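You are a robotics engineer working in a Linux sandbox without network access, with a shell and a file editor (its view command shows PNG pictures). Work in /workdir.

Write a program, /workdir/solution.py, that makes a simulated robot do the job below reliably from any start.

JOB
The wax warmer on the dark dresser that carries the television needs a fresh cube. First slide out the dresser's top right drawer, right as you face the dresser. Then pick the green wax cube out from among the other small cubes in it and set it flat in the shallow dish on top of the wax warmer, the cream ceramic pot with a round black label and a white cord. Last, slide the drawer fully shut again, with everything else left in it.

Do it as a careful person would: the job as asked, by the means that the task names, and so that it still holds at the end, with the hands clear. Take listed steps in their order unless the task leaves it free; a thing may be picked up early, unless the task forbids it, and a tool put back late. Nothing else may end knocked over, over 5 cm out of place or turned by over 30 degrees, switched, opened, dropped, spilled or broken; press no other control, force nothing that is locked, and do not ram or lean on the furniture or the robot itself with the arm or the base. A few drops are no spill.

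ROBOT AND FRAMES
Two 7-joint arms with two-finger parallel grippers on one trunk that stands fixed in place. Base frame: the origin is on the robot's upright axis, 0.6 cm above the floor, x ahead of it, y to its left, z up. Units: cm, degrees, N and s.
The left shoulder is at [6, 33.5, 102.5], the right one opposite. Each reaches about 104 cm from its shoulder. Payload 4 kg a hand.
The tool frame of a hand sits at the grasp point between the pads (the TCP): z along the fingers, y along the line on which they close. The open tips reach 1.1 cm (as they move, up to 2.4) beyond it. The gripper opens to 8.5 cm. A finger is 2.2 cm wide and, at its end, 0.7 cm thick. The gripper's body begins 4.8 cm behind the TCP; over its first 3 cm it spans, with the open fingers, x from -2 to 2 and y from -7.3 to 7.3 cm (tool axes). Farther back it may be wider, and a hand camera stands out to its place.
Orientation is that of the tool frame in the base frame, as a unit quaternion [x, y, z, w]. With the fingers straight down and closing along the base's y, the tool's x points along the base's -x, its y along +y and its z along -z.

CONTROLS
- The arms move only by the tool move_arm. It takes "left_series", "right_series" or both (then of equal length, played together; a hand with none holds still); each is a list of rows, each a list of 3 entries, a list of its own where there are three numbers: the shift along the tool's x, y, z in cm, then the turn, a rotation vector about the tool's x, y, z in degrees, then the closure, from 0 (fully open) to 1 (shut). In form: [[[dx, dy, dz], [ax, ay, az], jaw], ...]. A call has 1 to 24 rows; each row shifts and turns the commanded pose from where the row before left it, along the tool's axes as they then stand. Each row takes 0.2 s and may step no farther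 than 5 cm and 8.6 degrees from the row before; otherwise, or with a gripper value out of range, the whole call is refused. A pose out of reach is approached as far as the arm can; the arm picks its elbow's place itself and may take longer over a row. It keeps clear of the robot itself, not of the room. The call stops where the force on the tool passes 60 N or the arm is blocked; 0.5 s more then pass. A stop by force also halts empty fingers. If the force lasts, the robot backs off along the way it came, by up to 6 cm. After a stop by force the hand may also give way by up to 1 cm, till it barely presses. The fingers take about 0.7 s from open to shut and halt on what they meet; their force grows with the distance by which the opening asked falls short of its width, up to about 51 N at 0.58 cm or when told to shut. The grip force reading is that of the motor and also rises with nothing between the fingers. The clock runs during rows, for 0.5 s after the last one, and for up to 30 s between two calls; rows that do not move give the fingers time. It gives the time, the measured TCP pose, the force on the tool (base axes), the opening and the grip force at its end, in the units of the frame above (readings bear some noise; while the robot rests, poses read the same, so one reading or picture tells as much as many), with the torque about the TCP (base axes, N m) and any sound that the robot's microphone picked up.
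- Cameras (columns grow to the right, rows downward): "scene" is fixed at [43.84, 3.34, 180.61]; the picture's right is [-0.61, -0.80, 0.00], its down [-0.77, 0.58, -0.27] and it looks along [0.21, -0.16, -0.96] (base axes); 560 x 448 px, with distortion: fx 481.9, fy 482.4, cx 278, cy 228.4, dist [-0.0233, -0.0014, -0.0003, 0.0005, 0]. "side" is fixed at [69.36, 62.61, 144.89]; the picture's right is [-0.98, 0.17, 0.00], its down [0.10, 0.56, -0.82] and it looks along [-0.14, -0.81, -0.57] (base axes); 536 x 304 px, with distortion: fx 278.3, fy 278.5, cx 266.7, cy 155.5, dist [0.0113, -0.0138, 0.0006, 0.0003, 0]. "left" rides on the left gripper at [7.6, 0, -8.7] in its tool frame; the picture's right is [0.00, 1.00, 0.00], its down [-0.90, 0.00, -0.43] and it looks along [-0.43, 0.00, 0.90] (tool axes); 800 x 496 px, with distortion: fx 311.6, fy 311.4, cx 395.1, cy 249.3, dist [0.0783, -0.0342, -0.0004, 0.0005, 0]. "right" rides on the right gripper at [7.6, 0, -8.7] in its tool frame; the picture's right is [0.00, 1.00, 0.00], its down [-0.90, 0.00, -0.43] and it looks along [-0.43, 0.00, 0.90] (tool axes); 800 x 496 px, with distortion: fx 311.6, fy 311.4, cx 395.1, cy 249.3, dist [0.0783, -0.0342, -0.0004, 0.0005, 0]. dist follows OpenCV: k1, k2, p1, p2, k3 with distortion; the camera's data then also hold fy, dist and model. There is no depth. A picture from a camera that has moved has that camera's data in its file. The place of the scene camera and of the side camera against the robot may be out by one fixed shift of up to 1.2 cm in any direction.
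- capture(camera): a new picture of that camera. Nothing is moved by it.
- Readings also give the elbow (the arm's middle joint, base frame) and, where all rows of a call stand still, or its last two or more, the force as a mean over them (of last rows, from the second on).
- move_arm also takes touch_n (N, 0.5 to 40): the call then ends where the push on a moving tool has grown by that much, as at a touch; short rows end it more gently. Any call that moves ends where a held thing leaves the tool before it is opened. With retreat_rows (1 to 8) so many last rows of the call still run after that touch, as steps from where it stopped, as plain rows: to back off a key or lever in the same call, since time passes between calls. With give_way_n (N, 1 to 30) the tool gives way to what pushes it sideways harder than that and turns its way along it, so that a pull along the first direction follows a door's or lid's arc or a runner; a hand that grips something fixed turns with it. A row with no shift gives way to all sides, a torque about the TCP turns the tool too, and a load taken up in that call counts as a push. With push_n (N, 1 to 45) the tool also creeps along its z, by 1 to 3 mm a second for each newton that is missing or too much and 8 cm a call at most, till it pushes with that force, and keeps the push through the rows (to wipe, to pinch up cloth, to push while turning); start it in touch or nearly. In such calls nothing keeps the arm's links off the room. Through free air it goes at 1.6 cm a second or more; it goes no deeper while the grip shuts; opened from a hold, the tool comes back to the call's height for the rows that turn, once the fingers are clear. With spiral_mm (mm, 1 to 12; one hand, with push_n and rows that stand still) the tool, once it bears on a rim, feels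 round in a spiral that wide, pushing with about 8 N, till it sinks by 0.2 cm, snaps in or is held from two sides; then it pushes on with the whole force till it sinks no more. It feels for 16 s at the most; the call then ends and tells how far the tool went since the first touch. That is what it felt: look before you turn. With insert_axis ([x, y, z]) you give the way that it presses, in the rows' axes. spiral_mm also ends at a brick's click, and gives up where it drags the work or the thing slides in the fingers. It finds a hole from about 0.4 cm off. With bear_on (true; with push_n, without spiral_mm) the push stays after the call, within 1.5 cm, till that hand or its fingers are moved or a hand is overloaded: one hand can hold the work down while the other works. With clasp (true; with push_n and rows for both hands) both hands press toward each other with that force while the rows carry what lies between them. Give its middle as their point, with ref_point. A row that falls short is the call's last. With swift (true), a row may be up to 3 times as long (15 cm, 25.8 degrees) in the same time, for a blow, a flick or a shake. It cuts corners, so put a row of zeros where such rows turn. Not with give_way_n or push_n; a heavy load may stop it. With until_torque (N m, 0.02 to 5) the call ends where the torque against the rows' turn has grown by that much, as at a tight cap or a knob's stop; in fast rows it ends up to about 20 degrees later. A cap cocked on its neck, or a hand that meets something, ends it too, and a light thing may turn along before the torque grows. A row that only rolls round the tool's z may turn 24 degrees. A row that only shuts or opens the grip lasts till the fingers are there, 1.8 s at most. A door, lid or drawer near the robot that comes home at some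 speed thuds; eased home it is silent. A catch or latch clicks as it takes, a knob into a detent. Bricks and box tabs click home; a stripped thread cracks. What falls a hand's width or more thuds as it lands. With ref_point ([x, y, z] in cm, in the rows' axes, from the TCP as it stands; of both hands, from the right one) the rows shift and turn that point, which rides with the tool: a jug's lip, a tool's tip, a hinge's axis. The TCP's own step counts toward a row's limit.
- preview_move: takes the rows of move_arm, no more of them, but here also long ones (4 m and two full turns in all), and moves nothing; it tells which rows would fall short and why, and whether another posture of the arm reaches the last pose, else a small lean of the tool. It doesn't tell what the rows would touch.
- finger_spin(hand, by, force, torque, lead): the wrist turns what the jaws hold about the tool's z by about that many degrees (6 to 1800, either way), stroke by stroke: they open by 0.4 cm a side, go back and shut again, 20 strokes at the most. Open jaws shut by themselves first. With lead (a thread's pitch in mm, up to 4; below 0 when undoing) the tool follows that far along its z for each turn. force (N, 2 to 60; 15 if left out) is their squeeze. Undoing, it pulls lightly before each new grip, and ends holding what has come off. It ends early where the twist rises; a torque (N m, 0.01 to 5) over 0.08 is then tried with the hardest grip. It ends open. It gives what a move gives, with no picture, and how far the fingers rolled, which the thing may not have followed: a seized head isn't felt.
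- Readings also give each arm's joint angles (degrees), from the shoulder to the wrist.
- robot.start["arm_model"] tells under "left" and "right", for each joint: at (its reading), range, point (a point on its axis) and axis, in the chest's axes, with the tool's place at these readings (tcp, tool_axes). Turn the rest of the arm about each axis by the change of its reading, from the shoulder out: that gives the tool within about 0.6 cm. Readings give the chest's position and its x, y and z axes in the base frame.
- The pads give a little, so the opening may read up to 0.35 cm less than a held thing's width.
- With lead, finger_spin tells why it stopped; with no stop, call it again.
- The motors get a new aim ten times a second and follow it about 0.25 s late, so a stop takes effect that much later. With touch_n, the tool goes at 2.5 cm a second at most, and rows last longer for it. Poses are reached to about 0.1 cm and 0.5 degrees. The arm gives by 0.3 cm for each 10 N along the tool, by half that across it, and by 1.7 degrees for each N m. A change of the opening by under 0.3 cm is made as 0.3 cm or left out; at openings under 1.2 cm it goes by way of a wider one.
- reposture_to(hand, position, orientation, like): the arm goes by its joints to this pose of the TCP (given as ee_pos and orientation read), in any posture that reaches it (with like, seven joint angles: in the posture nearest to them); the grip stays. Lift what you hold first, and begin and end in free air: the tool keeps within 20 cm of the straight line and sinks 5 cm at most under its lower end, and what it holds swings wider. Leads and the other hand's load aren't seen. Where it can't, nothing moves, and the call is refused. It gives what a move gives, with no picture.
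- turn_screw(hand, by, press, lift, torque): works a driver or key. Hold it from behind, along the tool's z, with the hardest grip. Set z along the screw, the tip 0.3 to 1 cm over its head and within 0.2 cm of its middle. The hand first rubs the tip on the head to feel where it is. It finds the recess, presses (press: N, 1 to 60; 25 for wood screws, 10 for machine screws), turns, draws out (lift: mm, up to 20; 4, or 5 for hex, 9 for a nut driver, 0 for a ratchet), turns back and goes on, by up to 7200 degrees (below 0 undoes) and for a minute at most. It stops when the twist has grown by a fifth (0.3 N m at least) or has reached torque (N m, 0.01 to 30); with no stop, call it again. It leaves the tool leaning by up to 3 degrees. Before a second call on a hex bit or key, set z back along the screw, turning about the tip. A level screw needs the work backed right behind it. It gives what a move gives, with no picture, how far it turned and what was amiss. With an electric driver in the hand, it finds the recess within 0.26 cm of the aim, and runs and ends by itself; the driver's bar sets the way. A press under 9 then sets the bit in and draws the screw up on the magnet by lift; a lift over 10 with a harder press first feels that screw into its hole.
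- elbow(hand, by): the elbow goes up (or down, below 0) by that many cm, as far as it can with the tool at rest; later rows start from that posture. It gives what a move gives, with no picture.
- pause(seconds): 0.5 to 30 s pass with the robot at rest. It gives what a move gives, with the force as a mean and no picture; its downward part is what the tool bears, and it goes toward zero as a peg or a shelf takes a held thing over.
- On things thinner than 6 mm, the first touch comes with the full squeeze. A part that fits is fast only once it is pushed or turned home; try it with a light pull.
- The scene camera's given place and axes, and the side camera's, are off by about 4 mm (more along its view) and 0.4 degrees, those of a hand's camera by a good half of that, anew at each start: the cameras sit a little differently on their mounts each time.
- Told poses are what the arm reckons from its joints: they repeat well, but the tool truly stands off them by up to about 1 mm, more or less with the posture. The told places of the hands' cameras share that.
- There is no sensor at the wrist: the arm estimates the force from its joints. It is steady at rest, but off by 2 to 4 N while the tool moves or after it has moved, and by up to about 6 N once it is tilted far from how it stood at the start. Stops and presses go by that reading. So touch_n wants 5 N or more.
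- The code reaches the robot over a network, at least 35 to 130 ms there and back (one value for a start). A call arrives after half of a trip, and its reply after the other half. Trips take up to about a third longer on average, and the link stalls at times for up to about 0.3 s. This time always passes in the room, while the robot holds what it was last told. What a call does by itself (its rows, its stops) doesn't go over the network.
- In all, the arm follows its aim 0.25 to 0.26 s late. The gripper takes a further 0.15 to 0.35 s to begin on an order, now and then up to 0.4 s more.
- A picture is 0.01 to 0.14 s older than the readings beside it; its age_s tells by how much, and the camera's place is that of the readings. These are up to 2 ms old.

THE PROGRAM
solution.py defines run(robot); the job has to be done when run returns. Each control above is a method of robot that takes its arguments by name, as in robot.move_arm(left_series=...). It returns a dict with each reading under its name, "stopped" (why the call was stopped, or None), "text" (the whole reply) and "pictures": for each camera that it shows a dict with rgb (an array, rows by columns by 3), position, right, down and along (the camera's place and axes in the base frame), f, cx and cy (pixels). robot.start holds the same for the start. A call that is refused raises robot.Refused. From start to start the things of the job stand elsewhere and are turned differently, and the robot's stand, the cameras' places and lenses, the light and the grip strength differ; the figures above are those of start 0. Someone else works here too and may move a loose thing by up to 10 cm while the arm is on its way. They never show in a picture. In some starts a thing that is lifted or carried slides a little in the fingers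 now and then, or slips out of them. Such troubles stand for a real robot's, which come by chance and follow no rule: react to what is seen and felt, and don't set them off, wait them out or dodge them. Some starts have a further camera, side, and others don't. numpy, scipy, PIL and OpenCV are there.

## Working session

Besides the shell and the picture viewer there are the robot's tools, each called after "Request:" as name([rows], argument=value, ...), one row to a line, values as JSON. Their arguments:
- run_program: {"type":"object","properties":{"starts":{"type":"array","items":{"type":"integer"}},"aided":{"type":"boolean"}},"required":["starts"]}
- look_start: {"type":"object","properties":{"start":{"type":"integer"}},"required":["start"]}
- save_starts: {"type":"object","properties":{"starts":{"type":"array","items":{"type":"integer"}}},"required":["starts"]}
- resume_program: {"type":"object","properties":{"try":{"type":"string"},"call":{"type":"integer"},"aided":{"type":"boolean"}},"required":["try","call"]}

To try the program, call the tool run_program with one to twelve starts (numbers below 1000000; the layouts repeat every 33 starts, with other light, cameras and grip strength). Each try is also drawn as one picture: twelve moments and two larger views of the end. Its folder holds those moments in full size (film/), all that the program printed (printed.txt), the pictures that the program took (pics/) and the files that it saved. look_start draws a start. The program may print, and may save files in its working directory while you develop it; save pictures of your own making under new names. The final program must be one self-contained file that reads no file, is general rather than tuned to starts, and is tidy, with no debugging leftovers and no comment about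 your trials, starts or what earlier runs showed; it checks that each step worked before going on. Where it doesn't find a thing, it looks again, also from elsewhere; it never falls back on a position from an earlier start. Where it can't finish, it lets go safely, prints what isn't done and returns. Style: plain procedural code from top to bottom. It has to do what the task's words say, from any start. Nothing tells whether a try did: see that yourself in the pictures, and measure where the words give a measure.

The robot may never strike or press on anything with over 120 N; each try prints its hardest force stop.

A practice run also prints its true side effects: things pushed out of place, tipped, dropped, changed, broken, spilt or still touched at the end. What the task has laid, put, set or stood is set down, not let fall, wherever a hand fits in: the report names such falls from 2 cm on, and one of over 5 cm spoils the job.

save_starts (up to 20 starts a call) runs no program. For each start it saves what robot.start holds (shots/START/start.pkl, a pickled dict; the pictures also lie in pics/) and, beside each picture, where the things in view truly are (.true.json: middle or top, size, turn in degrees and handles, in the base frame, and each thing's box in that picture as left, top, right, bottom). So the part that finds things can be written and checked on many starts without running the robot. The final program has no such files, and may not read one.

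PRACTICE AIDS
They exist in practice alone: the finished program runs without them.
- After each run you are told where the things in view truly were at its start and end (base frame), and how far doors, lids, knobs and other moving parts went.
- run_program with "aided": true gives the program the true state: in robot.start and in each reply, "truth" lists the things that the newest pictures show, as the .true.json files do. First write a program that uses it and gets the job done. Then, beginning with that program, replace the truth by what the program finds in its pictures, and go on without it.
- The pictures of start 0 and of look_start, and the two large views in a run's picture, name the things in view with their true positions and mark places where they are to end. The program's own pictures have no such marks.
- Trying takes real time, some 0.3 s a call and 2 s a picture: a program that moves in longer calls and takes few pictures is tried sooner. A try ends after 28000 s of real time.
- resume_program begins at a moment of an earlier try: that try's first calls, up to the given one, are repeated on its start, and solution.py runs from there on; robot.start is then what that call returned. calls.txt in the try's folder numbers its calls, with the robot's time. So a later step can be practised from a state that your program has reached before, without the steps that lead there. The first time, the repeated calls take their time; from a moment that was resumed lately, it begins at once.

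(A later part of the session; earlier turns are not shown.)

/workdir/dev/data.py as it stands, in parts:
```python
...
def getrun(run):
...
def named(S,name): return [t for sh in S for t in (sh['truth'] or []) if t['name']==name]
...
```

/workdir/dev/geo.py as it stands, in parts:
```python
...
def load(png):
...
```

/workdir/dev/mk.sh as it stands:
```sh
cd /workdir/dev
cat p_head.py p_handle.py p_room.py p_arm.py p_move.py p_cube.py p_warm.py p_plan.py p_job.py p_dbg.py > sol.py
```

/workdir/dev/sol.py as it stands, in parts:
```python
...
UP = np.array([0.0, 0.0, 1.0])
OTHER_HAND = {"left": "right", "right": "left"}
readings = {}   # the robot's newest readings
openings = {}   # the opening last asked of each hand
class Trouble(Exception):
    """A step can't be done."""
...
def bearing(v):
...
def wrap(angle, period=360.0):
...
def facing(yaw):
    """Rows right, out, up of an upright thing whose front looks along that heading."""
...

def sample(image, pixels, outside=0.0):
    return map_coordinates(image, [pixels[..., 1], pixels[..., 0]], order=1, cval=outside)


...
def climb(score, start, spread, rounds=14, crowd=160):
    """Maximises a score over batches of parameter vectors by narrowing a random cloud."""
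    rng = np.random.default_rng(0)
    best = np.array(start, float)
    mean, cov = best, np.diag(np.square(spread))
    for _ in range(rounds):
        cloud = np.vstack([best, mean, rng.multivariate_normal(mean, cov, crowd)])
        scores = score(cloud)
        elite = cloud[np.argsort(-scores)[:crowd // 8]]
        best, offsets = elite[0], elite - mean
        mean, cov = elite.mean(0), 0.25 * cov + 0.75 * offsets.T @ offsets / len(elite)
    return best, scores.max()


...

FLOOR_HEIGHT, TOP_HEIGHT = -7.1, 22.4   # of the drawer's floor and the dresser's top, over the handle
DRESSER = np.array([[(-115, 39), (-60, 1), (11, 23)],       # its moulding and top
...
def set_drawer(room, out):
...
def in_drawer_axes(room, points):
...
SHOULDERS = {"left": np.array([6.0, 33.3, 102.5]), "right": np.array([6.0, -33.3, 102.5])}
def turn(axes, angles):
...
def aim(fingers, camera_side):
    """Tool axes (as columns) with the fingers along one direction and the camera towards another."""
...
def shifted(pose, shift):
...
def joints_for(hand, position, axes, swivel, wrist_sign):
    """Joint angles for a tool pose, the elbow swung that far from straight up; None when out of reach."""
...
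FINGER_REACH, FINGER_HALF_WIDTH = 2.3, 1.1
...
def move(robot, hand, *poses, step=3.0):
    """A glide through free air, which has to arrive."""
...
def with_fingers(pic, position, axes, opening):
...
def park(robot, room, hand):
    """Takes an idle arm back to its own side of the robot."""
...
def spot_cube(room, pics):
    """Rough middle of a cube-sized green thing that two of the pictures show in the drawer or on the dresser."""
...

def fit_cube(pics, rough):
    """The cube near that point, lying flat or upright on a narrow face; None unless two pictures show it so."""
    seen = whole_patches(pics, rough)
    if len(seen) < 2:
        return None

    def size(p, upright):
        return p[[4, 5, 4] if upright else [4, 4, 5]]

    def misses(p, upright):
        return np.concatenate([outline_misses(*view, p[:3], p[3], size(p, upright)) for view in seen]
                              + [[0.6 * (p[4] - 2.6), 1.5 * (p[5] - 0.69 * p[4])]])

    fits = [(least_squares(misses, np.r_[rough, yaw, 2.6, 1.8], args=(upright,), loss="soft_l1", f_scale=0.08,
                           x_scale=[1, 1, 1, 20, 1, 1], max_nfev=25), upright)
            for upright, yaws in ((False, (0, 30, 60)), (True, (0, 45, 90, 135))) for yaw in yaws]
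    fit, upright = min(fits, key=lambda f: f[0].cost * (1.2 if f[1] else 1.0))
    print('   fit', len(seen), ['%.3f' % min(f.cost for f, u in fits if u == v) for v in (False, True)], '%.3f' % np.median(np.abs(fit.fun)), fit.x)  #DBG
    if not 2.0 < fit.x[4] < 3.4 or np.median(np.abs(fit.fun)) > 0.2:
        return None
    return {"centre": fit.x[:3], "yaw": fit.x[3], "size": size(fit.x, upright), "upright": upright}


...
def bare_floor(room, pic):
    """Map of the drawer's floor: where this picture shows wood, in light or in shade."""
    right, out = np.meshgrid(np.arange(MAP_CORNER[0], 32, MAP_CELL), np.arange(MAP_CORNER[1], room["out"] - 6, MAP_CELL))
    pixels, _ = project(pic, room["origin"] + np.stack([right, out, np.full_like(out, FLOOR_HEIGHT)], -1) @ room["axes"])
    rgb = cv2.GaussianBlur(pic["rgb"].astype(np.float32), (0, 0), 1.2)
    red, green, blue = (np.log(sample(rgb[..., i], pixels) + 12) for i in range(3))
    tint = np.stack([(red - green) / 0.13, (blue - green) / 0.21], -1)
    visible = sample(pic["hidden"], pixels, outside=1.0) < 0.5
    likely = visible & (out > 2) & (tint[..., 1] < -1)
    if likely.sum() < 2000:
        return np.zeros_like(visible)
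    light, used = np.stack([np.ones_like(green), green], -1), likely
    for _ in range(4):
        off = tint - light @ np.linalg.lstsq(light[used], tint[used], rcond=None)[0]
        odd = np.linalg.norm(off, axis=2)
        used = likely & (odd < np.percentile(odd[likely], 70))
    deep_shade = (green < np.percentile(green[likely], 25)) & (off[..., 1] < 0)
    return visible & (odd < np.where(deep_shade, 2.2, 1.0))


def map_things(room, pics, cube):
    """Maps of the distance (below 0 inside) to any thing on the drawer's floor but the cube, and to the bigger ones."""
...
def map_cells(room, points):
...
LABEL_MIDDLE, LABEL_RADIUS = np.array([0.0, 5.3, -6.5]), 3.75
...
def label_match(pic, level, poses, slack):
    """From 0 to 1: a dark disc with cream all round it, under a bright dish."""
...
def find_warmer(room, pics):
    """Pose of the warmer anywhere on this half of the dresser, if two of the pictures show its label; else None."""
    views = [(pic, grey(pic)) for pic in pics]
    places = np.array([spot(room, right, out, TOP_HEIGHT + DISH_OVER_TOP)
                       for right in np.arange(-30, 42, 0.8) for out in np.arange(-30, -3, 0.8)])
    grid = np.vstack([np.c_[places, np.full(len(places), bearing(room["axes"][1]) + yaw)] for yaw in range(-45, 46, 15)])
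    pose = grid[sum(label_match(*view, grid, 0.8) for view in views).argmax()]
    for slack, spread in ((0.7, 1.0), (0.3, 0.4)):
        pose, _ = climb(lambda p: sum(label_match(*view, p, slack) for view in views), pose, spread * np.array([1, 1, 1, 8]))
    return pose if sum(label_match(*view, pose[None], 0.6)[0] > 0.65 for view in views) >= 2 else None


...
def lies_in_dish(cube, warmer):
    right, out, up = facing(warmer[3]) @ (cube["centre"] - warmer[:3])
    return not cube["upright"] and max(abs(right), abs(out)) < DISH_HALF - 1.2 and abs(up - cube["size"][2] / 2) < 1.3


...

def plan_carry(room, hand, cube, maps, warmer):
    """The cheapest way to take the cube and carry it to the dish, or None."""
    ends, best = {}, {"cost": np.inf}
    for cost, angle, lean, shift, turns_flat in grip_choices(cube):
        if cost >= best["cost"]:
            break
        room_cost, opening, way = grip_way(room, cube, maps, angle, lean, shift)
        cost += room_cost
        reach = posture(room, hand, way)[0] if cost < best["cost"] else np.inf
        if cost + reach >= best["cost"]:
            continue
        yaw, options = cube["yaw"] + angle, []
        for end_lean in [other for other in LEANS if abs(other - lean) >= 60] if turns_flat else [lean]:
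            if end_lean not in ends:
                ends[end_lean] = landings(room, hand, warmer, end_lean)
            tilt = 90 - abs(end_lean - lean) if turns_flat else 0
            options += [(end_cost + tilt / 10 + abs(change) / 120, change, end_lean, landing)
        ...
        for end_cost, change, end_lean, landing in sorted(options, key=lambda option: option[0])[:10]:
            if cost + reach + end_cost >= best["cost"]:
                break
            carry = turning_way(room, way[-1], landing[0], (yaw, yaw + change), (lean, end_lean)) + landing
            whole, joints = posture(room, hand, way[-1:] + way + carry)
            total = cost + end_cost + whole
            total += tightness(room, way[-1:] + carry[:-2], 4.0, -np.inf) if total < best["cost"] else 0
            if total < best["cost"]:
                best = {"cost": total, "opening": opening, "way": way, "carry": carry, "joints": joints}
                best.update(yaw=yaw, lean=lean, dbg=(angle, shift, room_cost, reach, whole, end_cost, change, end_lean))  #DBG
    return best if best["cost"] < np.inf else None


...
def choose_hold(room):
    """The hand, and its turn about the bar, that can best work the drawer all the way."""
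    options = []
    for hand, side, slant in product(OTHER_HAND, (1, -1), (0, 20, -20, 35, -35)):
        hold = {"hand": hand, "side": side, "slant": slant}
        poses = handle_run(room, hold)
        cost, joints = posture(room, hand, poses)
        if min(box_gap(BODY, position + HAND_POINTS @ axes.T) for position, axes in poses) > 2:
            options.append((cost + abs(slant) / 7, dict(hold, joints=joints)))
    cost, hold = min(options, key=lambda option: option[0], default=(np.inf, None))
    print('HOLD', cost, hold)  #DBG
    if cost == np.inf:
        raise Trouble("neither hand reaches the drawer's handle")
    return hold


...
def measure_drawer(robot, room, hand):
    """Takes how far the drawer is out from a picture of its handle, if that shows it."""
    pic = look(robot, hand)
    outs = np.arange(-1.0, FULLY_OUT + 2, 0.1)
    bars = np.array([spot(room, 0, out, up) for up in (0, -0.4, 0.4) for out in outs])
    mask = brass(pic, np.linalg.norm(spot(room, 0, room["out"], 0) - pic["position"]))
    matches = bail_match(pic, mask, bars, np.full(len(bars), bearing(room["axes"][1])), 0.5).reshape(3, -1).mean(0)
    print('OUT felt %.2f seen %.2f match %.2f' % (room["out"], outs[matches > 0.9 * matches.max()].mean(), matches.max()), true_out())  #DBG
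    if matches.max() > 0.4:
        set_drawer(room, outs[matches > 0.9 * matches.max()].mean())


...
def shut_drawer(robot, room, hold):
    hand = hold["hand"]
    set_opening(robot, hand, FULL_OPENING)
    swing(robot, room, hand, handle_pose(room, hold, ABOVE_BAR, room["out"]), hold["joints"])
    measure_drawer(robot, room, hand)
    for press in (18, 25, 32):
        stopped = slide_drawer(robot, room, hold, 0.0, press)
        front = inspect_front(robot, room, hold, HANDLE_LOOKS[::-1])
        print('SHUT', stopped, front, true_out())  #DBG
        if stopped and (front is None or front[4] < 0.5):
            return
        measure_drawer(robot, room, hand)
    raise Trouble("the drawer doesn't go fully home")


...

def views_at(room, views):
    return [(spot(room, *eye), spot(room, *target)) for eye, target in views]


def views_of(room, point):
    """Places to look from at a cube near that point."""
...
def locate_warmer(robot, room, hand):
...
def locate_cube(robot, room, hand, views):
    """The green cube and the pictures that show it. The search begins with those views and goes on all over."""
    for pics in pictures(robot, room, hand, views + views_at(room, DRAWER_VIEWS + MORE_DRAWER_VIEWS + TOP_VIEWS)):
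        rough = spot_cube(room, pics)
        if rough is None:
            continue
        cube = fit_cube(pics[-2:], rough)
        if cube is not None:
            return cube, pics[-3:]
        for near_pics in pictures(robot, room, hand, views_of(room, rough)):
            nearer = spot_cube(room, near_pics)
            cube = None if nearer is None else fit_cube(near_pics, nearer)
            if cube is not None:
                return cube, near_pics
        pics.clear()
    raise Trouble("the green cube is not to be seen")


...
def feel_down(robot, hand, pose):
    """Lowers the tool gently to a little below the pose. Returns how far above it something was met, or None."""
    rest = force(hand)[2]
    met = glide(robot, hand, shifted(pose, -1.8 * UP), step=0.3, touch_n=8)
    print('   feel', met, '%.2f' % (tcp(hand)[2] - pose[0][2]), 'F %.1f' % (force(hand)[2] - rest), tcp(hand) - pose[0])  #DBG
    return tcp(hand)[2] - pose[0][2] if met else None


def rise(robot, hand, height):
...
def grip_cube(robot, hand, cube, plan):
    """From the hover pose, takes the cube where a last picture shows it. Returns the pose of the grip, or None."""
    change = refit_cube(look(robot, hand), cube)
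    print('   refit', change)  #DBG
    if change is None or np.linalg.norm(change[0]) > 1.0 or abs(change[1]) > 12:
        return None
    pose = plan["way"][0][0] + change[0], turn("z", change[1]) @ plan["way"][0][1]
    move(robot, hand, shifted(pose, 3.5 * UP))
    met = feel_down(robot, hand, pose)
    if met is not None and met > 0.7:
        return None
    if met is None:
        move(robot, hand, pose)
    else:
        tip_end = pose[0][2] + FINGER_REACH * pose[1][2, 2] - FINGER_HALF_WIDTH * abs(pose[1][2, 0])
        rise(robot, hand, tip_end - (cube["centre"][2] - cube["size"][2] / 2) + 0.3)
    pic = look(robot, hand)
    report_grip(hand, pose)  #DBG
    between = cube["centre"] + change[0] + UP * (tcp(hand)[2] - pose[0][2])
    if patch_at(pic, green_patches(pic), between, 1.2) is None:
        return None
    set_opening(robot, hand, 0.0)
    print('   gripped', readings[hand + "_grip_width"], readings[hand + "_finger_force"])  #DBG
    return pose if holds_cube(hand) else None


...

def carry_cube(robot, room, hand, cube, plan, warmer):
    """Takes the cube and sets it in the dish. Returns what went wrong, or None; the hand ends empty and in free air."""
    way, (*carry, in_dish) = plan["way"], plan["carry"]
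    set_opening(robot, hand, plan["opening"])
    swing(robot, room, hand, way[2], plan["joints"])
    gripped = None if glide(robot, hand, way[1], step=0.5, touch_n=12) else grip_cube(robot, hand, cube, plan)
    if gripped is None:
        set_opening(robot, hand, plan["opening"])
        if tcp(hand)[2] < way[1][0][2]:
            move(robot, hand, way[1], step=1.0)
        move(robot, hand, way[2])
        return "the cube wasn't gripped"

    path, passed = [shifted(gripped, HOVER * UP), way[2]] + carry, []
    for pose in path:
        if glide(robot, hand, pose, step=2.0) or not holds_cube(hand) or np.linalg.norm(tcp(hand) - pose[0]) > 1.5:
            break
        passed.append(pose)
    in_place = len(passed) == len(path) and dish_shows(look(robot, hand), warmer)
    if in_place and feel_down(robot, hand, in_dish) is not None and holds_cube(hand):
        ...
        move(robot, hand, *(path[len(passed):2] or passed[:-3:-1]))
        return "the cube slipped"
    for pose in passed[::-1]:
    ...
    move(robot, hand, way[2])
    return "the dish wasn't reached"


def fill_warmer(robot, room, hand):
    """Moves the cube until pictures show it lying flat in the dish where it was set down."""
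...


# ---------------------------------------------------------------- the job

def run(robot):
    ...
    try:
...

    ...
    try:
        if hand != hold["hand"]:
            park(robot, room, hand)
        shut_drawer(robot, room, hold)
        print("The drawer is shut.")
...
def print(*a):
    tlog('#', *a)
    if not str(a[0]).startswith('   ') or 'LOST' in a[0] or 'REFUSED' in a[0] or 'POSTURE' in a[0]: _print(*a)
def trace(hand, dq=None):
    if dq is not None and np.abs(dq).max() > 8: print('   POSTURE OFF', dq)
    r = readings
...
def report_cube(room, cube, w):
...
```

```bash
cd /workdir/runs/014_start1; ls pics | head -40; grep -n 'picture\|GRIP\|feel' moves.txt | cut -c1-80; cat ../../dev/mont.py; cat ../../dev/data.py; cat ../../dev/t18.py
```

```text
000_left.json
000_left.png
000_right.json
000_right.png
000_scene.json
000_scene.png
010_left.json
010_left.png
012_left.json
012_left.png
014_left.json
014_left.png
026_left.json
026_left.png
032_right.json
032_right.png
035_right.json
035_right.png
040_right.json
040_right.png
044_right.json
044_right.png
051_right.json
051_right.png
056_right.json
056_right.png
067_right.json
067_right.png
077_right.json
077_right.png
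081_right.json
081_right.png
089_left.json
089_left.png
101_left.json
101_left.png
103_left.json
103_left.png
105_left.json
105_left.png
9:   picture 0
11:   picture 1
13:   picture 2
24:   picture 3
33:   picture 4
36:   picture 5
42:   picture 6
46:   picture 7
55:   picture 8
59:#    feel stopped in row 16 (right hand): the force on the tool changed by as
61:   picture 9
62:#    GRIP across -0.53 along 0.76 low corner over floor 1.73 yaw -2.1
72:   picture 10
75:#    feel stopped in row 19 (right hand): the force on the tool changed by as
83:   picture 11
87:   picture 12
99:   picture 13
111:   picture 14
113:   picture 15
115:   picture 16
import sys, cv2, numpy as np
def mont(files, out, cols, w):
    ims=[]
    for f in files:
        im=cv2.imread(f)
        if im is None: continue
        h=int(im.shape[0]*w/im.shape[1]); im=cv2.resize(im,(w,h),interpolation=cv2.INTER_AREA)
        cv2.putText(im,f[-28:],(3,12),0,0.4,(0,255,255),1)
        ims.append(im)
    H=max(i.shape[0] for i in ims)
    ims=[cv2.copyMakeBorder(i,0,H-i.shape[0],0,0,0) for i in ims]
    while len(ims)%cols: ims.append(np.zeros_like(ims[0]))
    cv2.imwrite(out,np.vstack([np.hstack(ims[i:i+cols]) for i in range(0,len(ims),cols)]))
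if __name__=='__main__':
    mont(sys.argv[4:],sys.argv[1],int(sys.argv[2]),int(sys.argv[3]))
from geo import *
import os
def getrun(run):
    run=os.path.basename(run.rstrip('/')); s=int(run.split('start')[1])
    S=pickle.load(open(f'/workdir/runs/{run}/shots.pkl','rb'))
    files=[f for f in sorted(glob.glob(f'/workdir/runs/{run}/pics/*.png')) if not os.path.basename(f).startswith('000')]
    assert len(files)==len(S),(len(files),len(S))
    pics=[load(f) for f in files]
    return s,pics,S
def named(S,name): return [t for sh in S for t in (sh['truth'] or []) if t['name']==name]
def true_front(S):
    d=named(S,'top right dresser drawer')[-1]
    return np.r_[d['handles'][0],np.degrees(np.arctan2(d['axis'][1],d['axis'][0])),d['now']]
RUNS=sorted(glob.glob('/workdir/runs/009_*')+glob.glob('/workdir/runs/010_*'))
from data import *
import sol,time
out=[]
import sys
for run in [r for r in RUNS if len(sys.argv)<2 or r.split('start')[1] in sys.argv[1:]]:
    s,pics,S=getrun(run); L=pickle.load(open(run+'/log.pkl','rb'))
    for i in range(len(pics)):
        r=[l for l in L if l['time_s']==S[i]['time']][-1]; h=S[i]['cam'][0]
        sol.readings.update(r); pics[i]=sol.with_fingers(pics[i],sol.tcp(h),sol.tool_axes(h),r[h+'_grip_width'])
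    sol.openings.update(left=8.5,right=8.5)
    o=sol.OTHER_HAND[h]
    pose=sol.SHOULDERS[o]+np.array([28,8*np.sign(sol.SHOULDERS[o][1]),16]),sol.aim(-UP,[-1,0,0])
    sol.readings[o+'_joint angles']=sol.joints_for(o,*pose,0,1)
    room=sol.build_room(true_front(S))
    w=sol.find_warmer(room,pics[6:8]); room['solids']['warmer']=(w[:3],sol.facing(w[3]),sol.WARMER)
    ps=pics[4:6]+pics[7:]
    cube=sol.fit_cube(ps,sol.spot_cube(room,ps))
    maps=sol.map_things(room,pics[4:6],cube)
    t=time.time()
    plan=sol.plan_carry(room,h,cube,maps,w)
    if plan is None: print(s,'NONE'); continue
    print(s,h,sol.in_drawer_axes(room,cube['centre']),'%.0f'%sol.wrap(cube['yaw']-sol.bearing(room['axes'][0]),90),'cost %.1f'%plan['cost'],'camside %.0f'%sol.wrap(plan['yaw']-sol.bearing(room['axes'][1])),plan['lean'],np.array(plan['dbg']),'%.1fs'%(time.time()-t))
    im=np.dstack([np.where(maps[0]<0,120,255),np.where(maps[1]<0,120,255),np.where(maps[0]<0,120,255)]).astype(np.uint8)
    im=cv2.resize(im,None,fx=1.8,fy=1.8)
    P,A=plan['way'][0]
    for pts,col in ((sol.HAND_POINTS,(255,0,0)),(sol.finger_points(plan['opening']),(0,0,255)),((cube['centre']-P)@A*np.ones((1,1)),(0,200,0))):
        for c in sol.map_cells(room,P+pts@A.T)*1.8: cv2.circle(im,(int(c[0]),int(c[1])),1 if col[1]==0 else 6,col,-1)
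    im=cv2.resize(im,(630,320)); cv2.putText(im,str(s),(5,20),0,0.7,(0,0,0),2); out.append(im)
while len(out)%3: out.append(out[0]*0)
cv2.imwrite('m1.png',np.vstack([np.hstack(out[i:i+3]) for i in range(0,len(out),3)]))
```

```bash
cd /workdir/runs/014_start1; python3 ../../dev/mont.py ../../dev/m1.png 2 700 pics/040_right.png pics/044_right.png pics/051_right.png pics/056_right.png; sed -n 50,70p moves.txt | cut -c1-150; python3 - <<'E'
import pickle
S=pickle.load(open('shots.pkl','rb'))
for t in S[9]['truth']: print({k:v for k,v in t.items() if k!='box'})
print(S[9]['tool'])
E
```

```text
  73.7 right [62.01  9.63 92.82] F [-0.7, -2.1, 1.1] w 3.93 0.0 J [34.5, 58.6, -0.7, 33.1, -5.1, 82.8, 41.6] None []
   route 2 1 6.1
  75.9 right [70.04 26.1  88.36] F [-1.7, -1.1, -0.8] w 3.93 0.0 J [37.2, 70.2, -1.9, 25.2, -15.8, 53.7, 32.0] None []
  81.2 right [70.17 26.26 76.51] F [-3.0, -1.6, 2.1] w 3.93 0.0 J [36.4, 77.6, -4.7, 30.7, -16.8, 41.1, 37.0] None []
  85.0 right [70.23 26.34 68.64] F [-3.6, -1.2, 0.9] w 3.93 0.0 J [36.3, 85.7, -5.8, 26.6, -17.0, 37.3, 39.0] None []
   picture 8
#    refit (array([-0.02, -0.14,  0.  ]), -1.8953538076847396)
  85.8 right [70.12 26.04 66.98] F [-2.6, -0.4, 1.2] w 3.93 0.1 J [36.6, 86.1, -5.4, 29.1, -17.1, 33.8, 37.6] None []
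  89.6 right [70.32 26.13 63.63] F [-2.9, -0.3, 2.3] w 3.93 0.0 J [37.5, 90.4, -4.2, 25.0, -16.4, 33.1, 36.3] stopped in row 16 (right hand): the forc
#    feel stopped in row 16 (right hand): the force on the tool changed by as much as was asked; the commanded pose now lies on the row's line, as far
  90.3 right [70.34 26.07 64.24] F [-1.3, -0.3, -0.6] w 3.93 0.1 J [37.3, 89.5, -4.4, 25.9, -16.5, 33.0, 36.4] None []
   picture 9
#    GRIP across -0.53 along 0.76 low corner over floor 1.73 yaw -2.1
  91.8 right [70.33 26.07 64.21] F [-2.3, -1.2, -0.2] w 2.44 75.0 J [37.3, 89.5, -4.4, 25.9, -16.5, 33.0, 36.5] None []
#    gripped 2.44 75.0
  93.1 right [70.06 25.97 68.45] F [-3.4, -2.0, 0.2] w 2.44 74.9 J [36.8, 84.3, -5.0, 30.1, -16.3, 34.7, 36.4] None []
  95.8 right [70.13 25.99 88.45] F [-4.0, -1.0, -1.2] w 2.44 74.5 J [36.6, 70.1, -4.0, 25.7, -14.0, 53.1, 31.6] None []
  97.6 right [67.37 19.18 97.01] F [-3.1, 0.0, -0.3] w 2.44 74.3 J [36.8, 50.6, -0.2, 52.0, -12.9, 43.8, 22.3] None []
  99.1 right [ 64.5   12.56 102.54] F [-3.4, -1.5, 1.6] w 2.44 75.0 J [39.8, 38.0, 6.2, 66.3, -10.6, 41.3, 11.5] None []
  100.7 right [ 59.64   7.81 107.  ] F [-1.5, -0.8, 1.3] w 2.44 74.2 J [49.7, 27.6, 17.1, 76.9, -6.6, 42.0, -2.5] None []
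  102.4 right [ 59.44  -1.43 111.14] F [-3.0, -0.7, -0.9] w 2.44 74.6 J [50.5, 19.6, 23.0, 81.9, -1.8, 45.4, -10.2] None []
{'name': 'top right dresser drawer', 'centre': [72.0, 20.9, 66.4], 'handles': [[60.0, 32.4, 67.0]], 'moves': 'slides', 'axis': [-0.72, 0.69, 0.0], 'now': 28.86, 'shut_open': [0.0, 28.9]}
{'name': 'wax cube', 'centre': [70.2, 26.8, 60.9], 'size': [2.4, 2.4, 1.9], 'yaw': 63.0, 'tilt': 0, 'foot_top_z': [60.0, 61.9]}
{'name': 'cased model car', 'centre': [70.9, 17.7, 62.4], 'size': [9.7, 4.8, 4.8], 'yaw': -134.0, 'tilt': 0, 'foot_top_z': [60.0, 64.8]}
{'name': 'cased model car', 'centre': [79.6, 27.1, 62.4], 'size': [9.7, 4.8, 4.8], 'yaw': -134.0, 'tilt': 0, 'foot_top_z': [60.0, 64.8]}
{'name': 'cased model car', 'centre': [88.6, 36.5, 62.4], 'size': [9.7, 4.8, 4.8], 'yaw': -134.0, 'tilt': 0, 'foot_top_z': [60.0, 64.8]}
{'name': 'paperback', 'centre': [88.8, 16.9, 68.9], 'size': [2.2, 11.2, 17.8], 'yaw': -134.0, 'tilt': 0, 'foot_top_z': [60.0, 77.8]}
{'name': 'wax cube', 'centre': [61.0, 4.1, 60.9], 'size': [2.4, 2.4, 1.9], 'yaw': -107.0, 'tilt': 0, 'foot_top_z': [60.0, 61.9]}
{'name': 'wallet', 'centre': [99.9, 28.4, 60.8], 'size': [11.4, 8.9, 1.7], 'yaw': -44.0, 'tilt': 180, 'foot_top_z': [60.0, 61.7]}
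{'name': 'middle right dresser drawer', 'centre': [92.7, 1.0, 42.4], 'handles': [[80.8, 12.4, 43.1]], 'moves': 'slides', 'axis': [-0.72, 0.69, 0.0], 'now': 0.0, 'shut_open': [0.0, 28.9]}
(array([70.34, 26.07, 64.24]), array([[ 0.38977125,  0.87331935,  0.29221856],
       [ 0.71767056, -0.48689641,  0.49787634],
       [ 0.57708521,  0.01565878, -0.81653381]]), 3.93)
```

View /workdir/dev/m1.png

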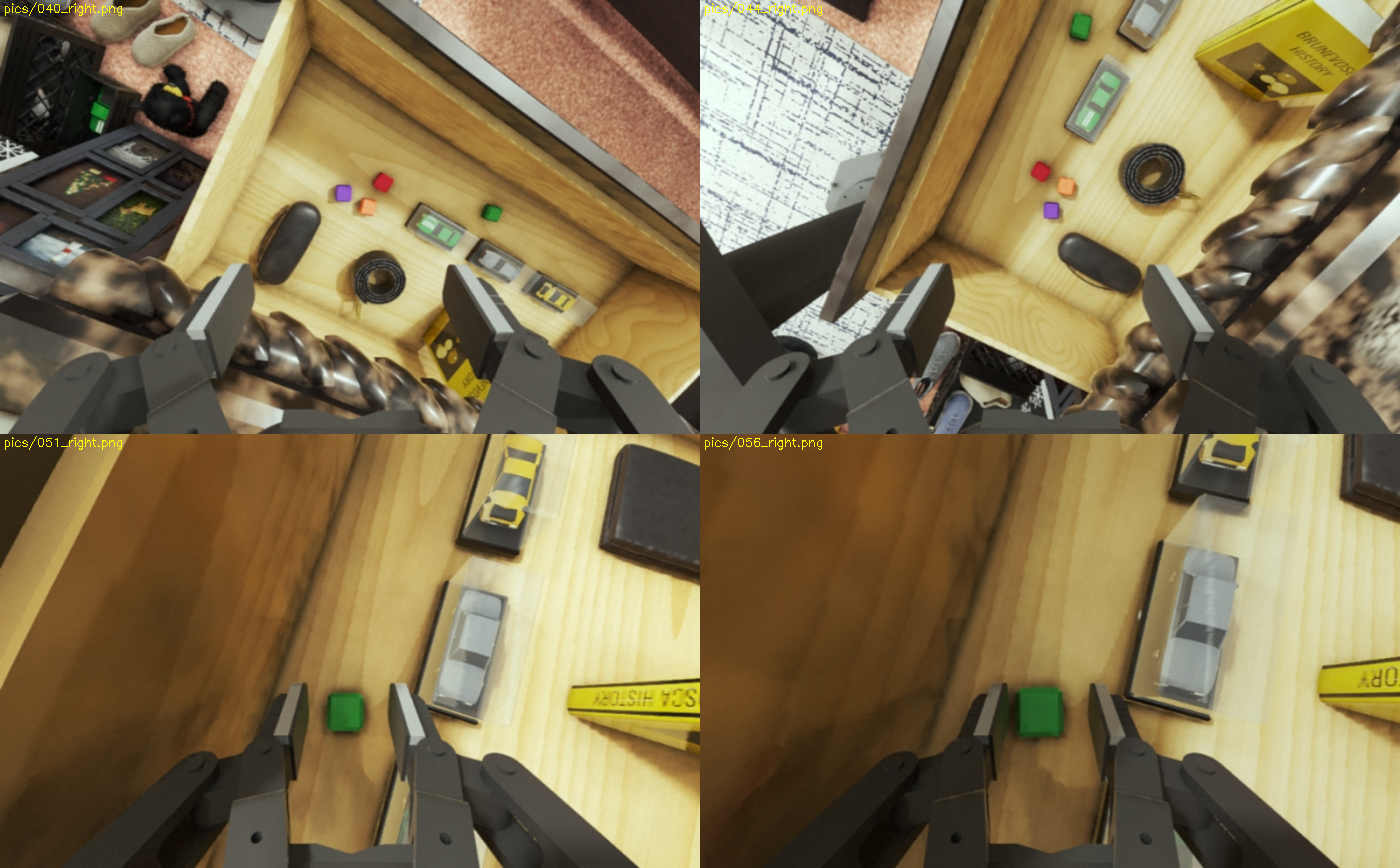

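```bash
cd /workdir/dev; mkdir -p old/v3; cp p_*.py old/v3/; python3 - <<'E'
import re
def sub(f,a,b):
    s=open(f).read(); assert s.count(a)==1,(f,a,s.count(a)); open(f,'w').write(s.replace(a,b))
sub('p_head.py','''def sample(image''','''def to_level(pics, point, z, within):
    """The shift along the line of sight that brings a point to the level z if it seems that near to it, or none."""
    sight = point - np.mean([pic["position"] for pic in pics], 0)
    return sight * (z - point[2]) / sight[2] * (abs(z - point[2]) < within)


def sample(image''')
sub('p_room.py','FLOOR_HEIGHT, TOP_HEIGHT = -7.1, 22.4 ','FLOOR_HEIGHT, TOP_HEIGHT = -7.4, 22.0 ')
sub('p_cube.py','def fit_cube(pics, rough):','def fit_cube(room, pics, rough):')
sub('p_cube.py','''    return {"centre": fit.x[:3], "yaw": fit.x[3], "size": size(fit.x, upright), "upright": upright}''',
'''    centre, edges = fit.x[:3], size(fit.x, upright)
    for level in (FLOOR_HEIGHT, TOP_HEIGHT):
        centre = centre + to_level([pic for pic, _ in seen], centre, room["origin"][2] + level + edges[2] / 2, 1.5)
    return {"centre": centre, "yaw": fit.x[3], "size": edges, "upright": upright}''')
sub('p_warm.py','''    return pose if sum(label_match(*view, pose[None], 0.6)[0] > 0.65 for view in views) >= 2 else None''',
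'''    if sum(label_match(*view, pose[None], 0.6)[0] > 0.65 for view in views) < 2:
        return None
    label = pose[:3] + LABEL_MIDDLE @ facing(pose[3])
    return pose + np.r_[to_level(pics, label, places[0, 2] + LABEL_MIDDLE[2], 2.5), 0.0]''')
sub('p_warm.py','abs(up - cube["size"][2] / 2) < 1.3','-1.0 < up - cube["size"][2] / 2 < 2.0')
sub('p_plan.py','''def plan_carry(room, hand, cube, maps, warmer):
    """The cheapest way to take the cube and carry it to the dish, or None."""''','''def plan_carry(room, hand, cube, maps, warmer, failed_grips):
    """That hand's cheapest way to take the cube and carry it to the dish; its cost is infinite if there is none."""''')
sub('p_plan.py','''        cost += room_cost
''','''        cost += room_cost + 6 * sum(np.linalg.norm(way[0][0] - position) < 1.5 and np.trace(way[0][1].T @ axes) > 2.9
                                    for position, axes in failed_grips)
''')
sub('p_plan.py','''best = {"cost": total, "opening"''','''best = {"cost": total, "hand": hand, "opening"''')
sub('p_plan.py','''    return best if best["cost"] < np.inf else None''','''    return best''')
sub('p_job.py','cube = fit_cube(pics[-2:], rough)','cube = fit_cube(room, pics[-2:], rough)')
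sub('p_job.py','else fit_cube(near_pics, nearer)','else fit_cube(room, near_pics, nearer)')
sub('p_job.py','shifted(pose, -1.8 * UP), step=0.3,','shifted(pose, -2.5 * UP), step=0.33,')
sub('p_job.py','''    if met is not None and met > 0.7:
        return None
    if met is None:
        move(robot, hand, pose)
    else:
        tip_end = pose[0][2] + FINGER_REACH * pose[1][2, 2] - FINGER_HALF_WIDTH * abs(pose[1][2, 0])
        rise(robot, hand, tip_end - (cube["centre"][2] - cube["size"][2] / 2) + 0.3)
''','''    if met is not None and met > 0.5:
        return None
    if met is not None:
        rise(robot, hand, np.clip(-met, 0.3, max(cube["size"][2] - 1.3, 0.3)))
''')
sub('p_job.py','''def carry_cube(robot, room, hand, cube, plan, warmer):''','''def carry_cube(robot, room, cube, plan, warmer):''')
sub('p_job.py','''    way, (*carry, in_dish) = plan["way"], plan["carry"]''','''    hand, way, (*carry, in_dish) = plan["hand"], plan["way"], plan["carry"]''')
sub('p_job.py','return "the cube wasn\'t gripped"','return NOT_GRIPPED')
sub('p_job.py','return "the cube slipped"','return SLIPPED')
sub('p_job.py','return "the dish wasn\'t reached"','return NO_DISH')
sub('p_job.py','''

def views_at(''','''NOT_GRIPPED, SLIPPED, NO_DISH = "the cube wasn't gripped", "the cube slipped out", "the dish wasn't reached"


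def views_at(''')
s=open('p_job.py').read()
i=s.index('def fill_warmer'); j=s.index('# ---------------------------------------------------------------- the job')
s=s[:i]+'''def choose_plan(robot, room, hand, *scene):
    """That hand's plan for the cube or, where that is awkward, the other hand's if it is better."""
    plan = plan_carry(room, hand, *scene)
    if plan["cost"] > 10:
        park(robot, room, hand)
        plan = min(plan, plan_carry(room, OTHER_HAND[hand], *scene), key=lambda option: option["cost"])
    if plan["cost"] == np.inf:
        raise Trouble("the green cube can't be brought into the dish from where it lies")
    return plan


def fill_warmer(robot, room, hand):
    """Moves the cube until that hand's pictures show it lying flat in the dish."""
    warmer = locate_warmer(robot, room, hand)
    cube, pics = locate_cube(robot, room, hand, [])
    failed_grips = []
    for _ in range(7):
        report_cube(room, cube, warmer)  #DBG
        plan = choose_plan(robot, room, hand, cube, map_things(room, pics, cube), warmer, failed_grips)
        print('PLAN %s %.1f camside %.0f' % (plan['hand'], plan['cost'], wrap(plan['yaw'] - bearing(room['axes'][1]))), plan['lean'], np.array(plan['dbg']))  #DBG
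        failure = carry_cube(robot, room, cube, plan, warmer)
        if failure:
            print("Looking again:", failure)
        if plan["hand"] != hand:
            park(robot, room, plan["hand"])
        if failure == NOT_GRIPPED:
            failed_grips.append(plan["way"][0])
        if failure == NO_DISH:
            warmer = locate_warmer(robot, room, hand)
        cube, pics = locate_cube(robot, room, hand, [] if failure else views_of(room, warmer[:3]))
        if lies_in_dish(cube, warmer):
            report_cube(room, cube, warmer)  #DBG
            return
    raise Trouble("the cube doesn't come to lie flat in the dish")


'''+s[j:]
s=s.replace('''        if hand != hold["hand"]:
            park(robot, room, hand)
''','''        park(robot, room, OTHER_HAND[hold["hand"]])
''')
s=s.replace("print('HOLD'","print('   HOLD'").replace("print('OUT felt","print('   OUT felt").replace("print('SHUT'","print('   SHUT'")
open('p_job.py','w').write(s)
sub('p_dbg.py'," or 'POSTURE' in a[0]","")
sub('p_dbg.py',"np.abs(dq).max() > 8: print('   POSTURE OFF', dq)","np.abs(dq).max() > 16: print('POSTURE OFF', dq)")
E
sh mk.sh; nproc
cat > t19.py <<'E'
from data import *
import sol,time,sys
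from multiprocessing import Pool
def prep(run):
    s,pics,S=getrun(run)
    pics=[sol.with_fingers(p,*sh['tool']) for p,sh in zip(pics,S)]
    room=pickle.load(open(run+'/room.pkl','rb')); sol.set_drawer(room,28.8)
    sol.openings.update(left=8.5,right=8.5)
    for o in sol.OTHER_HAND:
        pose=sol.SHOULDERS[o]+np.array([28,8*np.sign(sol.SHOULDERS[o][1]),16]),sol.aim(-UP,[-1,0,0])
        sol.readings[o+'_joint angles']=sol.joints_for(o,*pose,0,1)
    return s,pics,S,room
def one(run):
    sol.print=lambda *a:None
    s,pics,S,room=prep(run)
    w=sol.find_warmer(room,pics[4:6]); room['solids']['warmer']=(w[:3],sol.facing(w[3]),sol.WARMER)
    ps=pics[6:8]
    cube=sol.fit_cube(room,ps,sol.spot_cube(room,ps))
    tc=min([t for sh in S[6:8] for t in sh['truth'] if t['name']=='wax cube'],key=lambda t:np.linalg.norm(cube['centre']-t['centre']))
    maps=sol.map_things(room,ps,cube)
    txt=f"{s} W {room['axes']@(w[:3]-named(S,'wax warmer dish')[0]['top'])} C {sol.in_drawer_axes(room,cube['centre'])[:2]} {room['axes']@(cube['centre']-tc['centre'])}"
    for h in ('right','left'):
        t=time.time(); plan=sol.plan_carry(room,h,cube,maps,w,[])
        txt+=' | %s %.1f'%(h[0],plan['cost'])+(' cam %.0f lean %d room %.1f'%(sol.wrap(plan['yaw']-sol.bearing(room['axes'][1])),plan['lean'],plan['dbg'][2]) if plan['cost']<1e9 else '')+' %.0fs'%(time.time()-t)
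    im=np.dstack([np.where(maps[0]<0,120,255),np.where(maps[1]<0,120,255),np.where(maps[0]<0,120,255)]).astype(np.uint8)
    im=cv2.resize(im,None,fx=1.4,fy=1.4)
    things={tuple(t['centre']):t for sh in S[6:8] for t in sh['truth'] if 'size' in t and t.get('foot_top_z',[99])[0]<room['origin'][2]}
    for t in things.values():
        c=np.array(t['centre'])+(np.array([[1,1,0],[1,-1,0],[-1,-1,0],[-1,1,0]])*np.array(t['size'])/2)@sol.turn('z',t['yaw']).T
        cv2.polylines(im,[(sol.map_cells(room,c)*1.4).astype(np.int32)],True,(0,0,255) if t is not tc and t['centre']!=tc['centre'] else (0,160,0),1)
    im=cv2.resize(im,(448,218)); cv2.putText(im,str(s),(5,20),0,0.7,(0,0,0),2)
    return txt,cv2.copyMakeBorder(im,2,2,2,2,0)
if __name__=='__main__':
    runs=sorted(r for a in sys.argv[1:] for r in glob.glob('/workdir/runs/'+a))
    res=Pool(4).map(one,runs,1); out=[r[1] for r in res]
    for r in res: print(r[0])
    while len(out)%3: out.append(out[0]*0)
    cv2.imwrite('m1.png',np.vstack([np.hstack(out[i:i+3]) for i in range(0,len(out),3)]))
E
OMP_NUM_THREADS=1 python3 t19.py '013_*' '014_*'
```

```text
2
0 W [-0.09 -0.14 -0.09] C [21.36 17.49] [ 0.04 -0.29  0.  ] | r 3.6 cam -142 lean -15 room 1.1 4s | l inf 4s
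10 W [0.02 0.05 0.  ] C [ 9.83 21.07] [-0.03  0.21  0.09] | r inf 2s | l 33.2 cam -169 lean -25 room 26.0 2s
4 W [-0.07  0.19  0.34] C [26.31  9.56] [-0.19  0.11  0.4 ] | r 4.8 cam -98 lean -10 room 1.8 5s | l 7.9 cam 97 lean 30 room 0.1 9s
9 W [ 0.03 -0.29 -0.02] C [17.17  8.92] [-0.02  0.03  0.09] | r 0.5 cam 25 lean -10 room 0.0 4s | l 4.4 cam 115 lean 30 room 1.0 6s
1 W [-0.14 -0.34 -0.02] C [-3.95 16.74] [-0.37 -0.16 -0.01] | r 29.7 cam -73 lean 35 room 25.8 7s | l 25.8 cam -58 lean 30 room 14.1 7s
11 W [ 0.45 -0.61  0.02] C [16.16  9.5 ] [ 0.3  -0.02  0.12] | r 1.9 cam -63 lean -5 room 0.6 7s | l 11.9 cam -123 lean 35 room 1.6 18s
12 W [ 0.15 -0.01 -0.07] C [11.12  5.95] [-0.25 -0.02  0.01] | r 1.8 cam 31 lean -25 room 0.2 2s | l 6.1 cam 121 lean 40 room 0.8 5s
13 W [ 0.32 -0.55 -0.27] C [11.4   9.85] [ 0.03 -0.03 -0.2 ] | r 6.4 cam -52 lean 5 room 2.4 14s | l 13.2 cam -97 lean 35 room 2.4 19s
14 W [ 0.35 -0.74 -0.45] C [23.08 19.29] [ 0.25  0.01 -0.3 ] | r 9.3 cam -163 lean -20 room 1.5 4s | l 19.4 cam 47 lean 30 room 6.5 3s
2 W [-0.14 -0.22 -0.11] C [21.03  7.97] [-0.02  0.03 -0.04] | r 1.4 cam -57 lean -15 room 0.4 8s | l 3.8 cam 123 lean 35 room 0.0 5s
3 W [0.05 0.21 0.38] C [12.08  9.65] [0.04 0.14 0.46] | r 0.5 cam -1 lean -5 room 0.0 4s | l 14.1 cam -91 lean 35 room 10.1 17s
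5 W [-0.15 -0.52 -0.24] C [22.19  7.83] [-0.21 -0.19 -0.19] | r 0.9 cam 4 lean -15 room 0.2 3s | l 13.8 cam 109 lean 40 room 3.5 12s
6 W [ 0.12 -0.08  0.1 ] C [16.01  4.62] [-0.15  0.01  0.11] | r 2.6 cam -4 lean -25 room 1.1 2s | l 8.7 cam 11 lean -30 room 0.3 4s
7 W [-0.18 -0.64  0.04] C [20.89 15.17] [-0.18 -0.36  0.01] | r 1.1 cam -174 lean -5 room 0.0 4s | l 10.3 cam 81 lean 35 room 0.9 7s
8 W [ 0.26 -0.24 -0.06] C [25.09  8.51] [ 0.18  0.07 -0.08] | r 1.2 cam -55 lean -15 room 0.1 2s | l 4.2 cam 125 lean 35 room 0.1 2s
```

View /workdir/dev/m1.png

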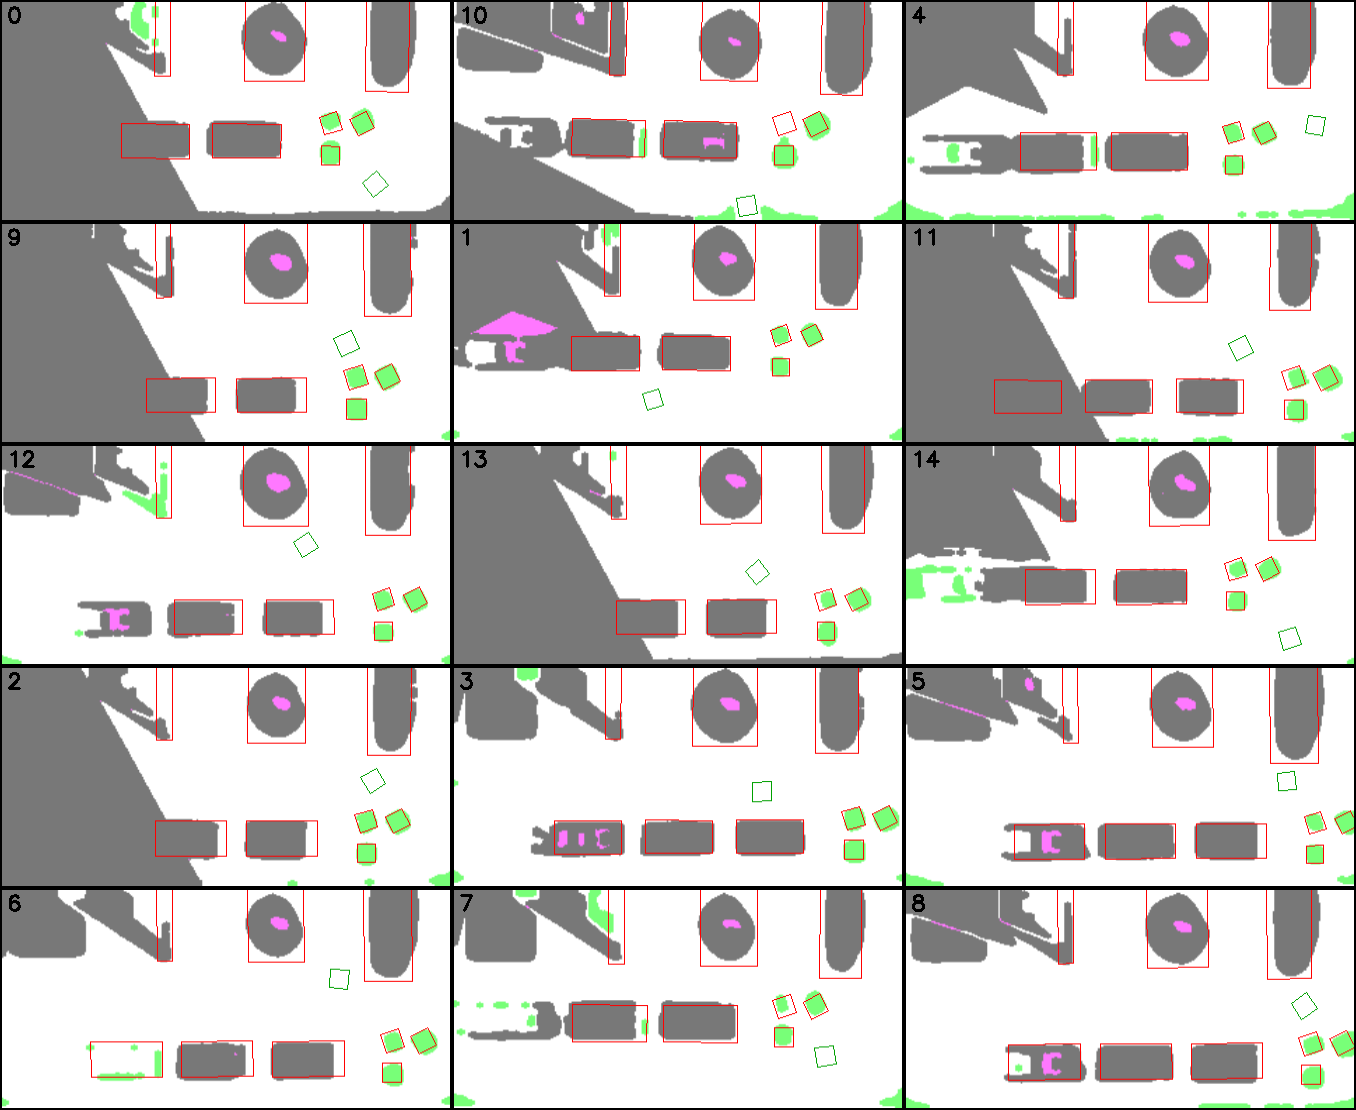

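```bash
cd /workdir/dev; cat > t20.py <<'E'
from t19 import *
import inspect
src=inspect.getsource(sol.bare_floor).replace('    return visible & (odd','    DBG.update(locals())\n    return visible & (odd')
sol.DBG={}; exec(src,sol.__dict__)
rows=[]
for a in sys.argv[1:]:
    s,pics,S,room=prep(glob.glob('/workdir/runs/'+a)[0]); row=[]
    for p in pics[6:8]:
        b=sol.bare_floor(room,p); D=sol.DBG
        rgb=np.dstack([sol.sample(p['rgb'][...,i].astype(np.float32),D['pixels']) for i in (2,1,0)]).astype(np.uint8)
        o=np.clip(128+40*np.dstack([D['off'][...,1],0*b,D['off'][...,0]]),0,255).astype(np.uint8)
        cs=cv2.findContours((~b).astype(np.uint8),cv2.RETR_LIST,cv2.CHAIN_APPROX_NONE)[0]
        cv2.drawContours(o,cs,-1,(0,0,0),1)
        row+= [rgb,o]
    rows.append(cv2.resize(np.hstack(row),(1400,170)))
cv2.imwrite('m1.png',np.vstack(rows))
E
python3 t20.py 013_start10 014_start7 014_start11 013_start4 014_start6 014_start12
```

```text
(no output)
```

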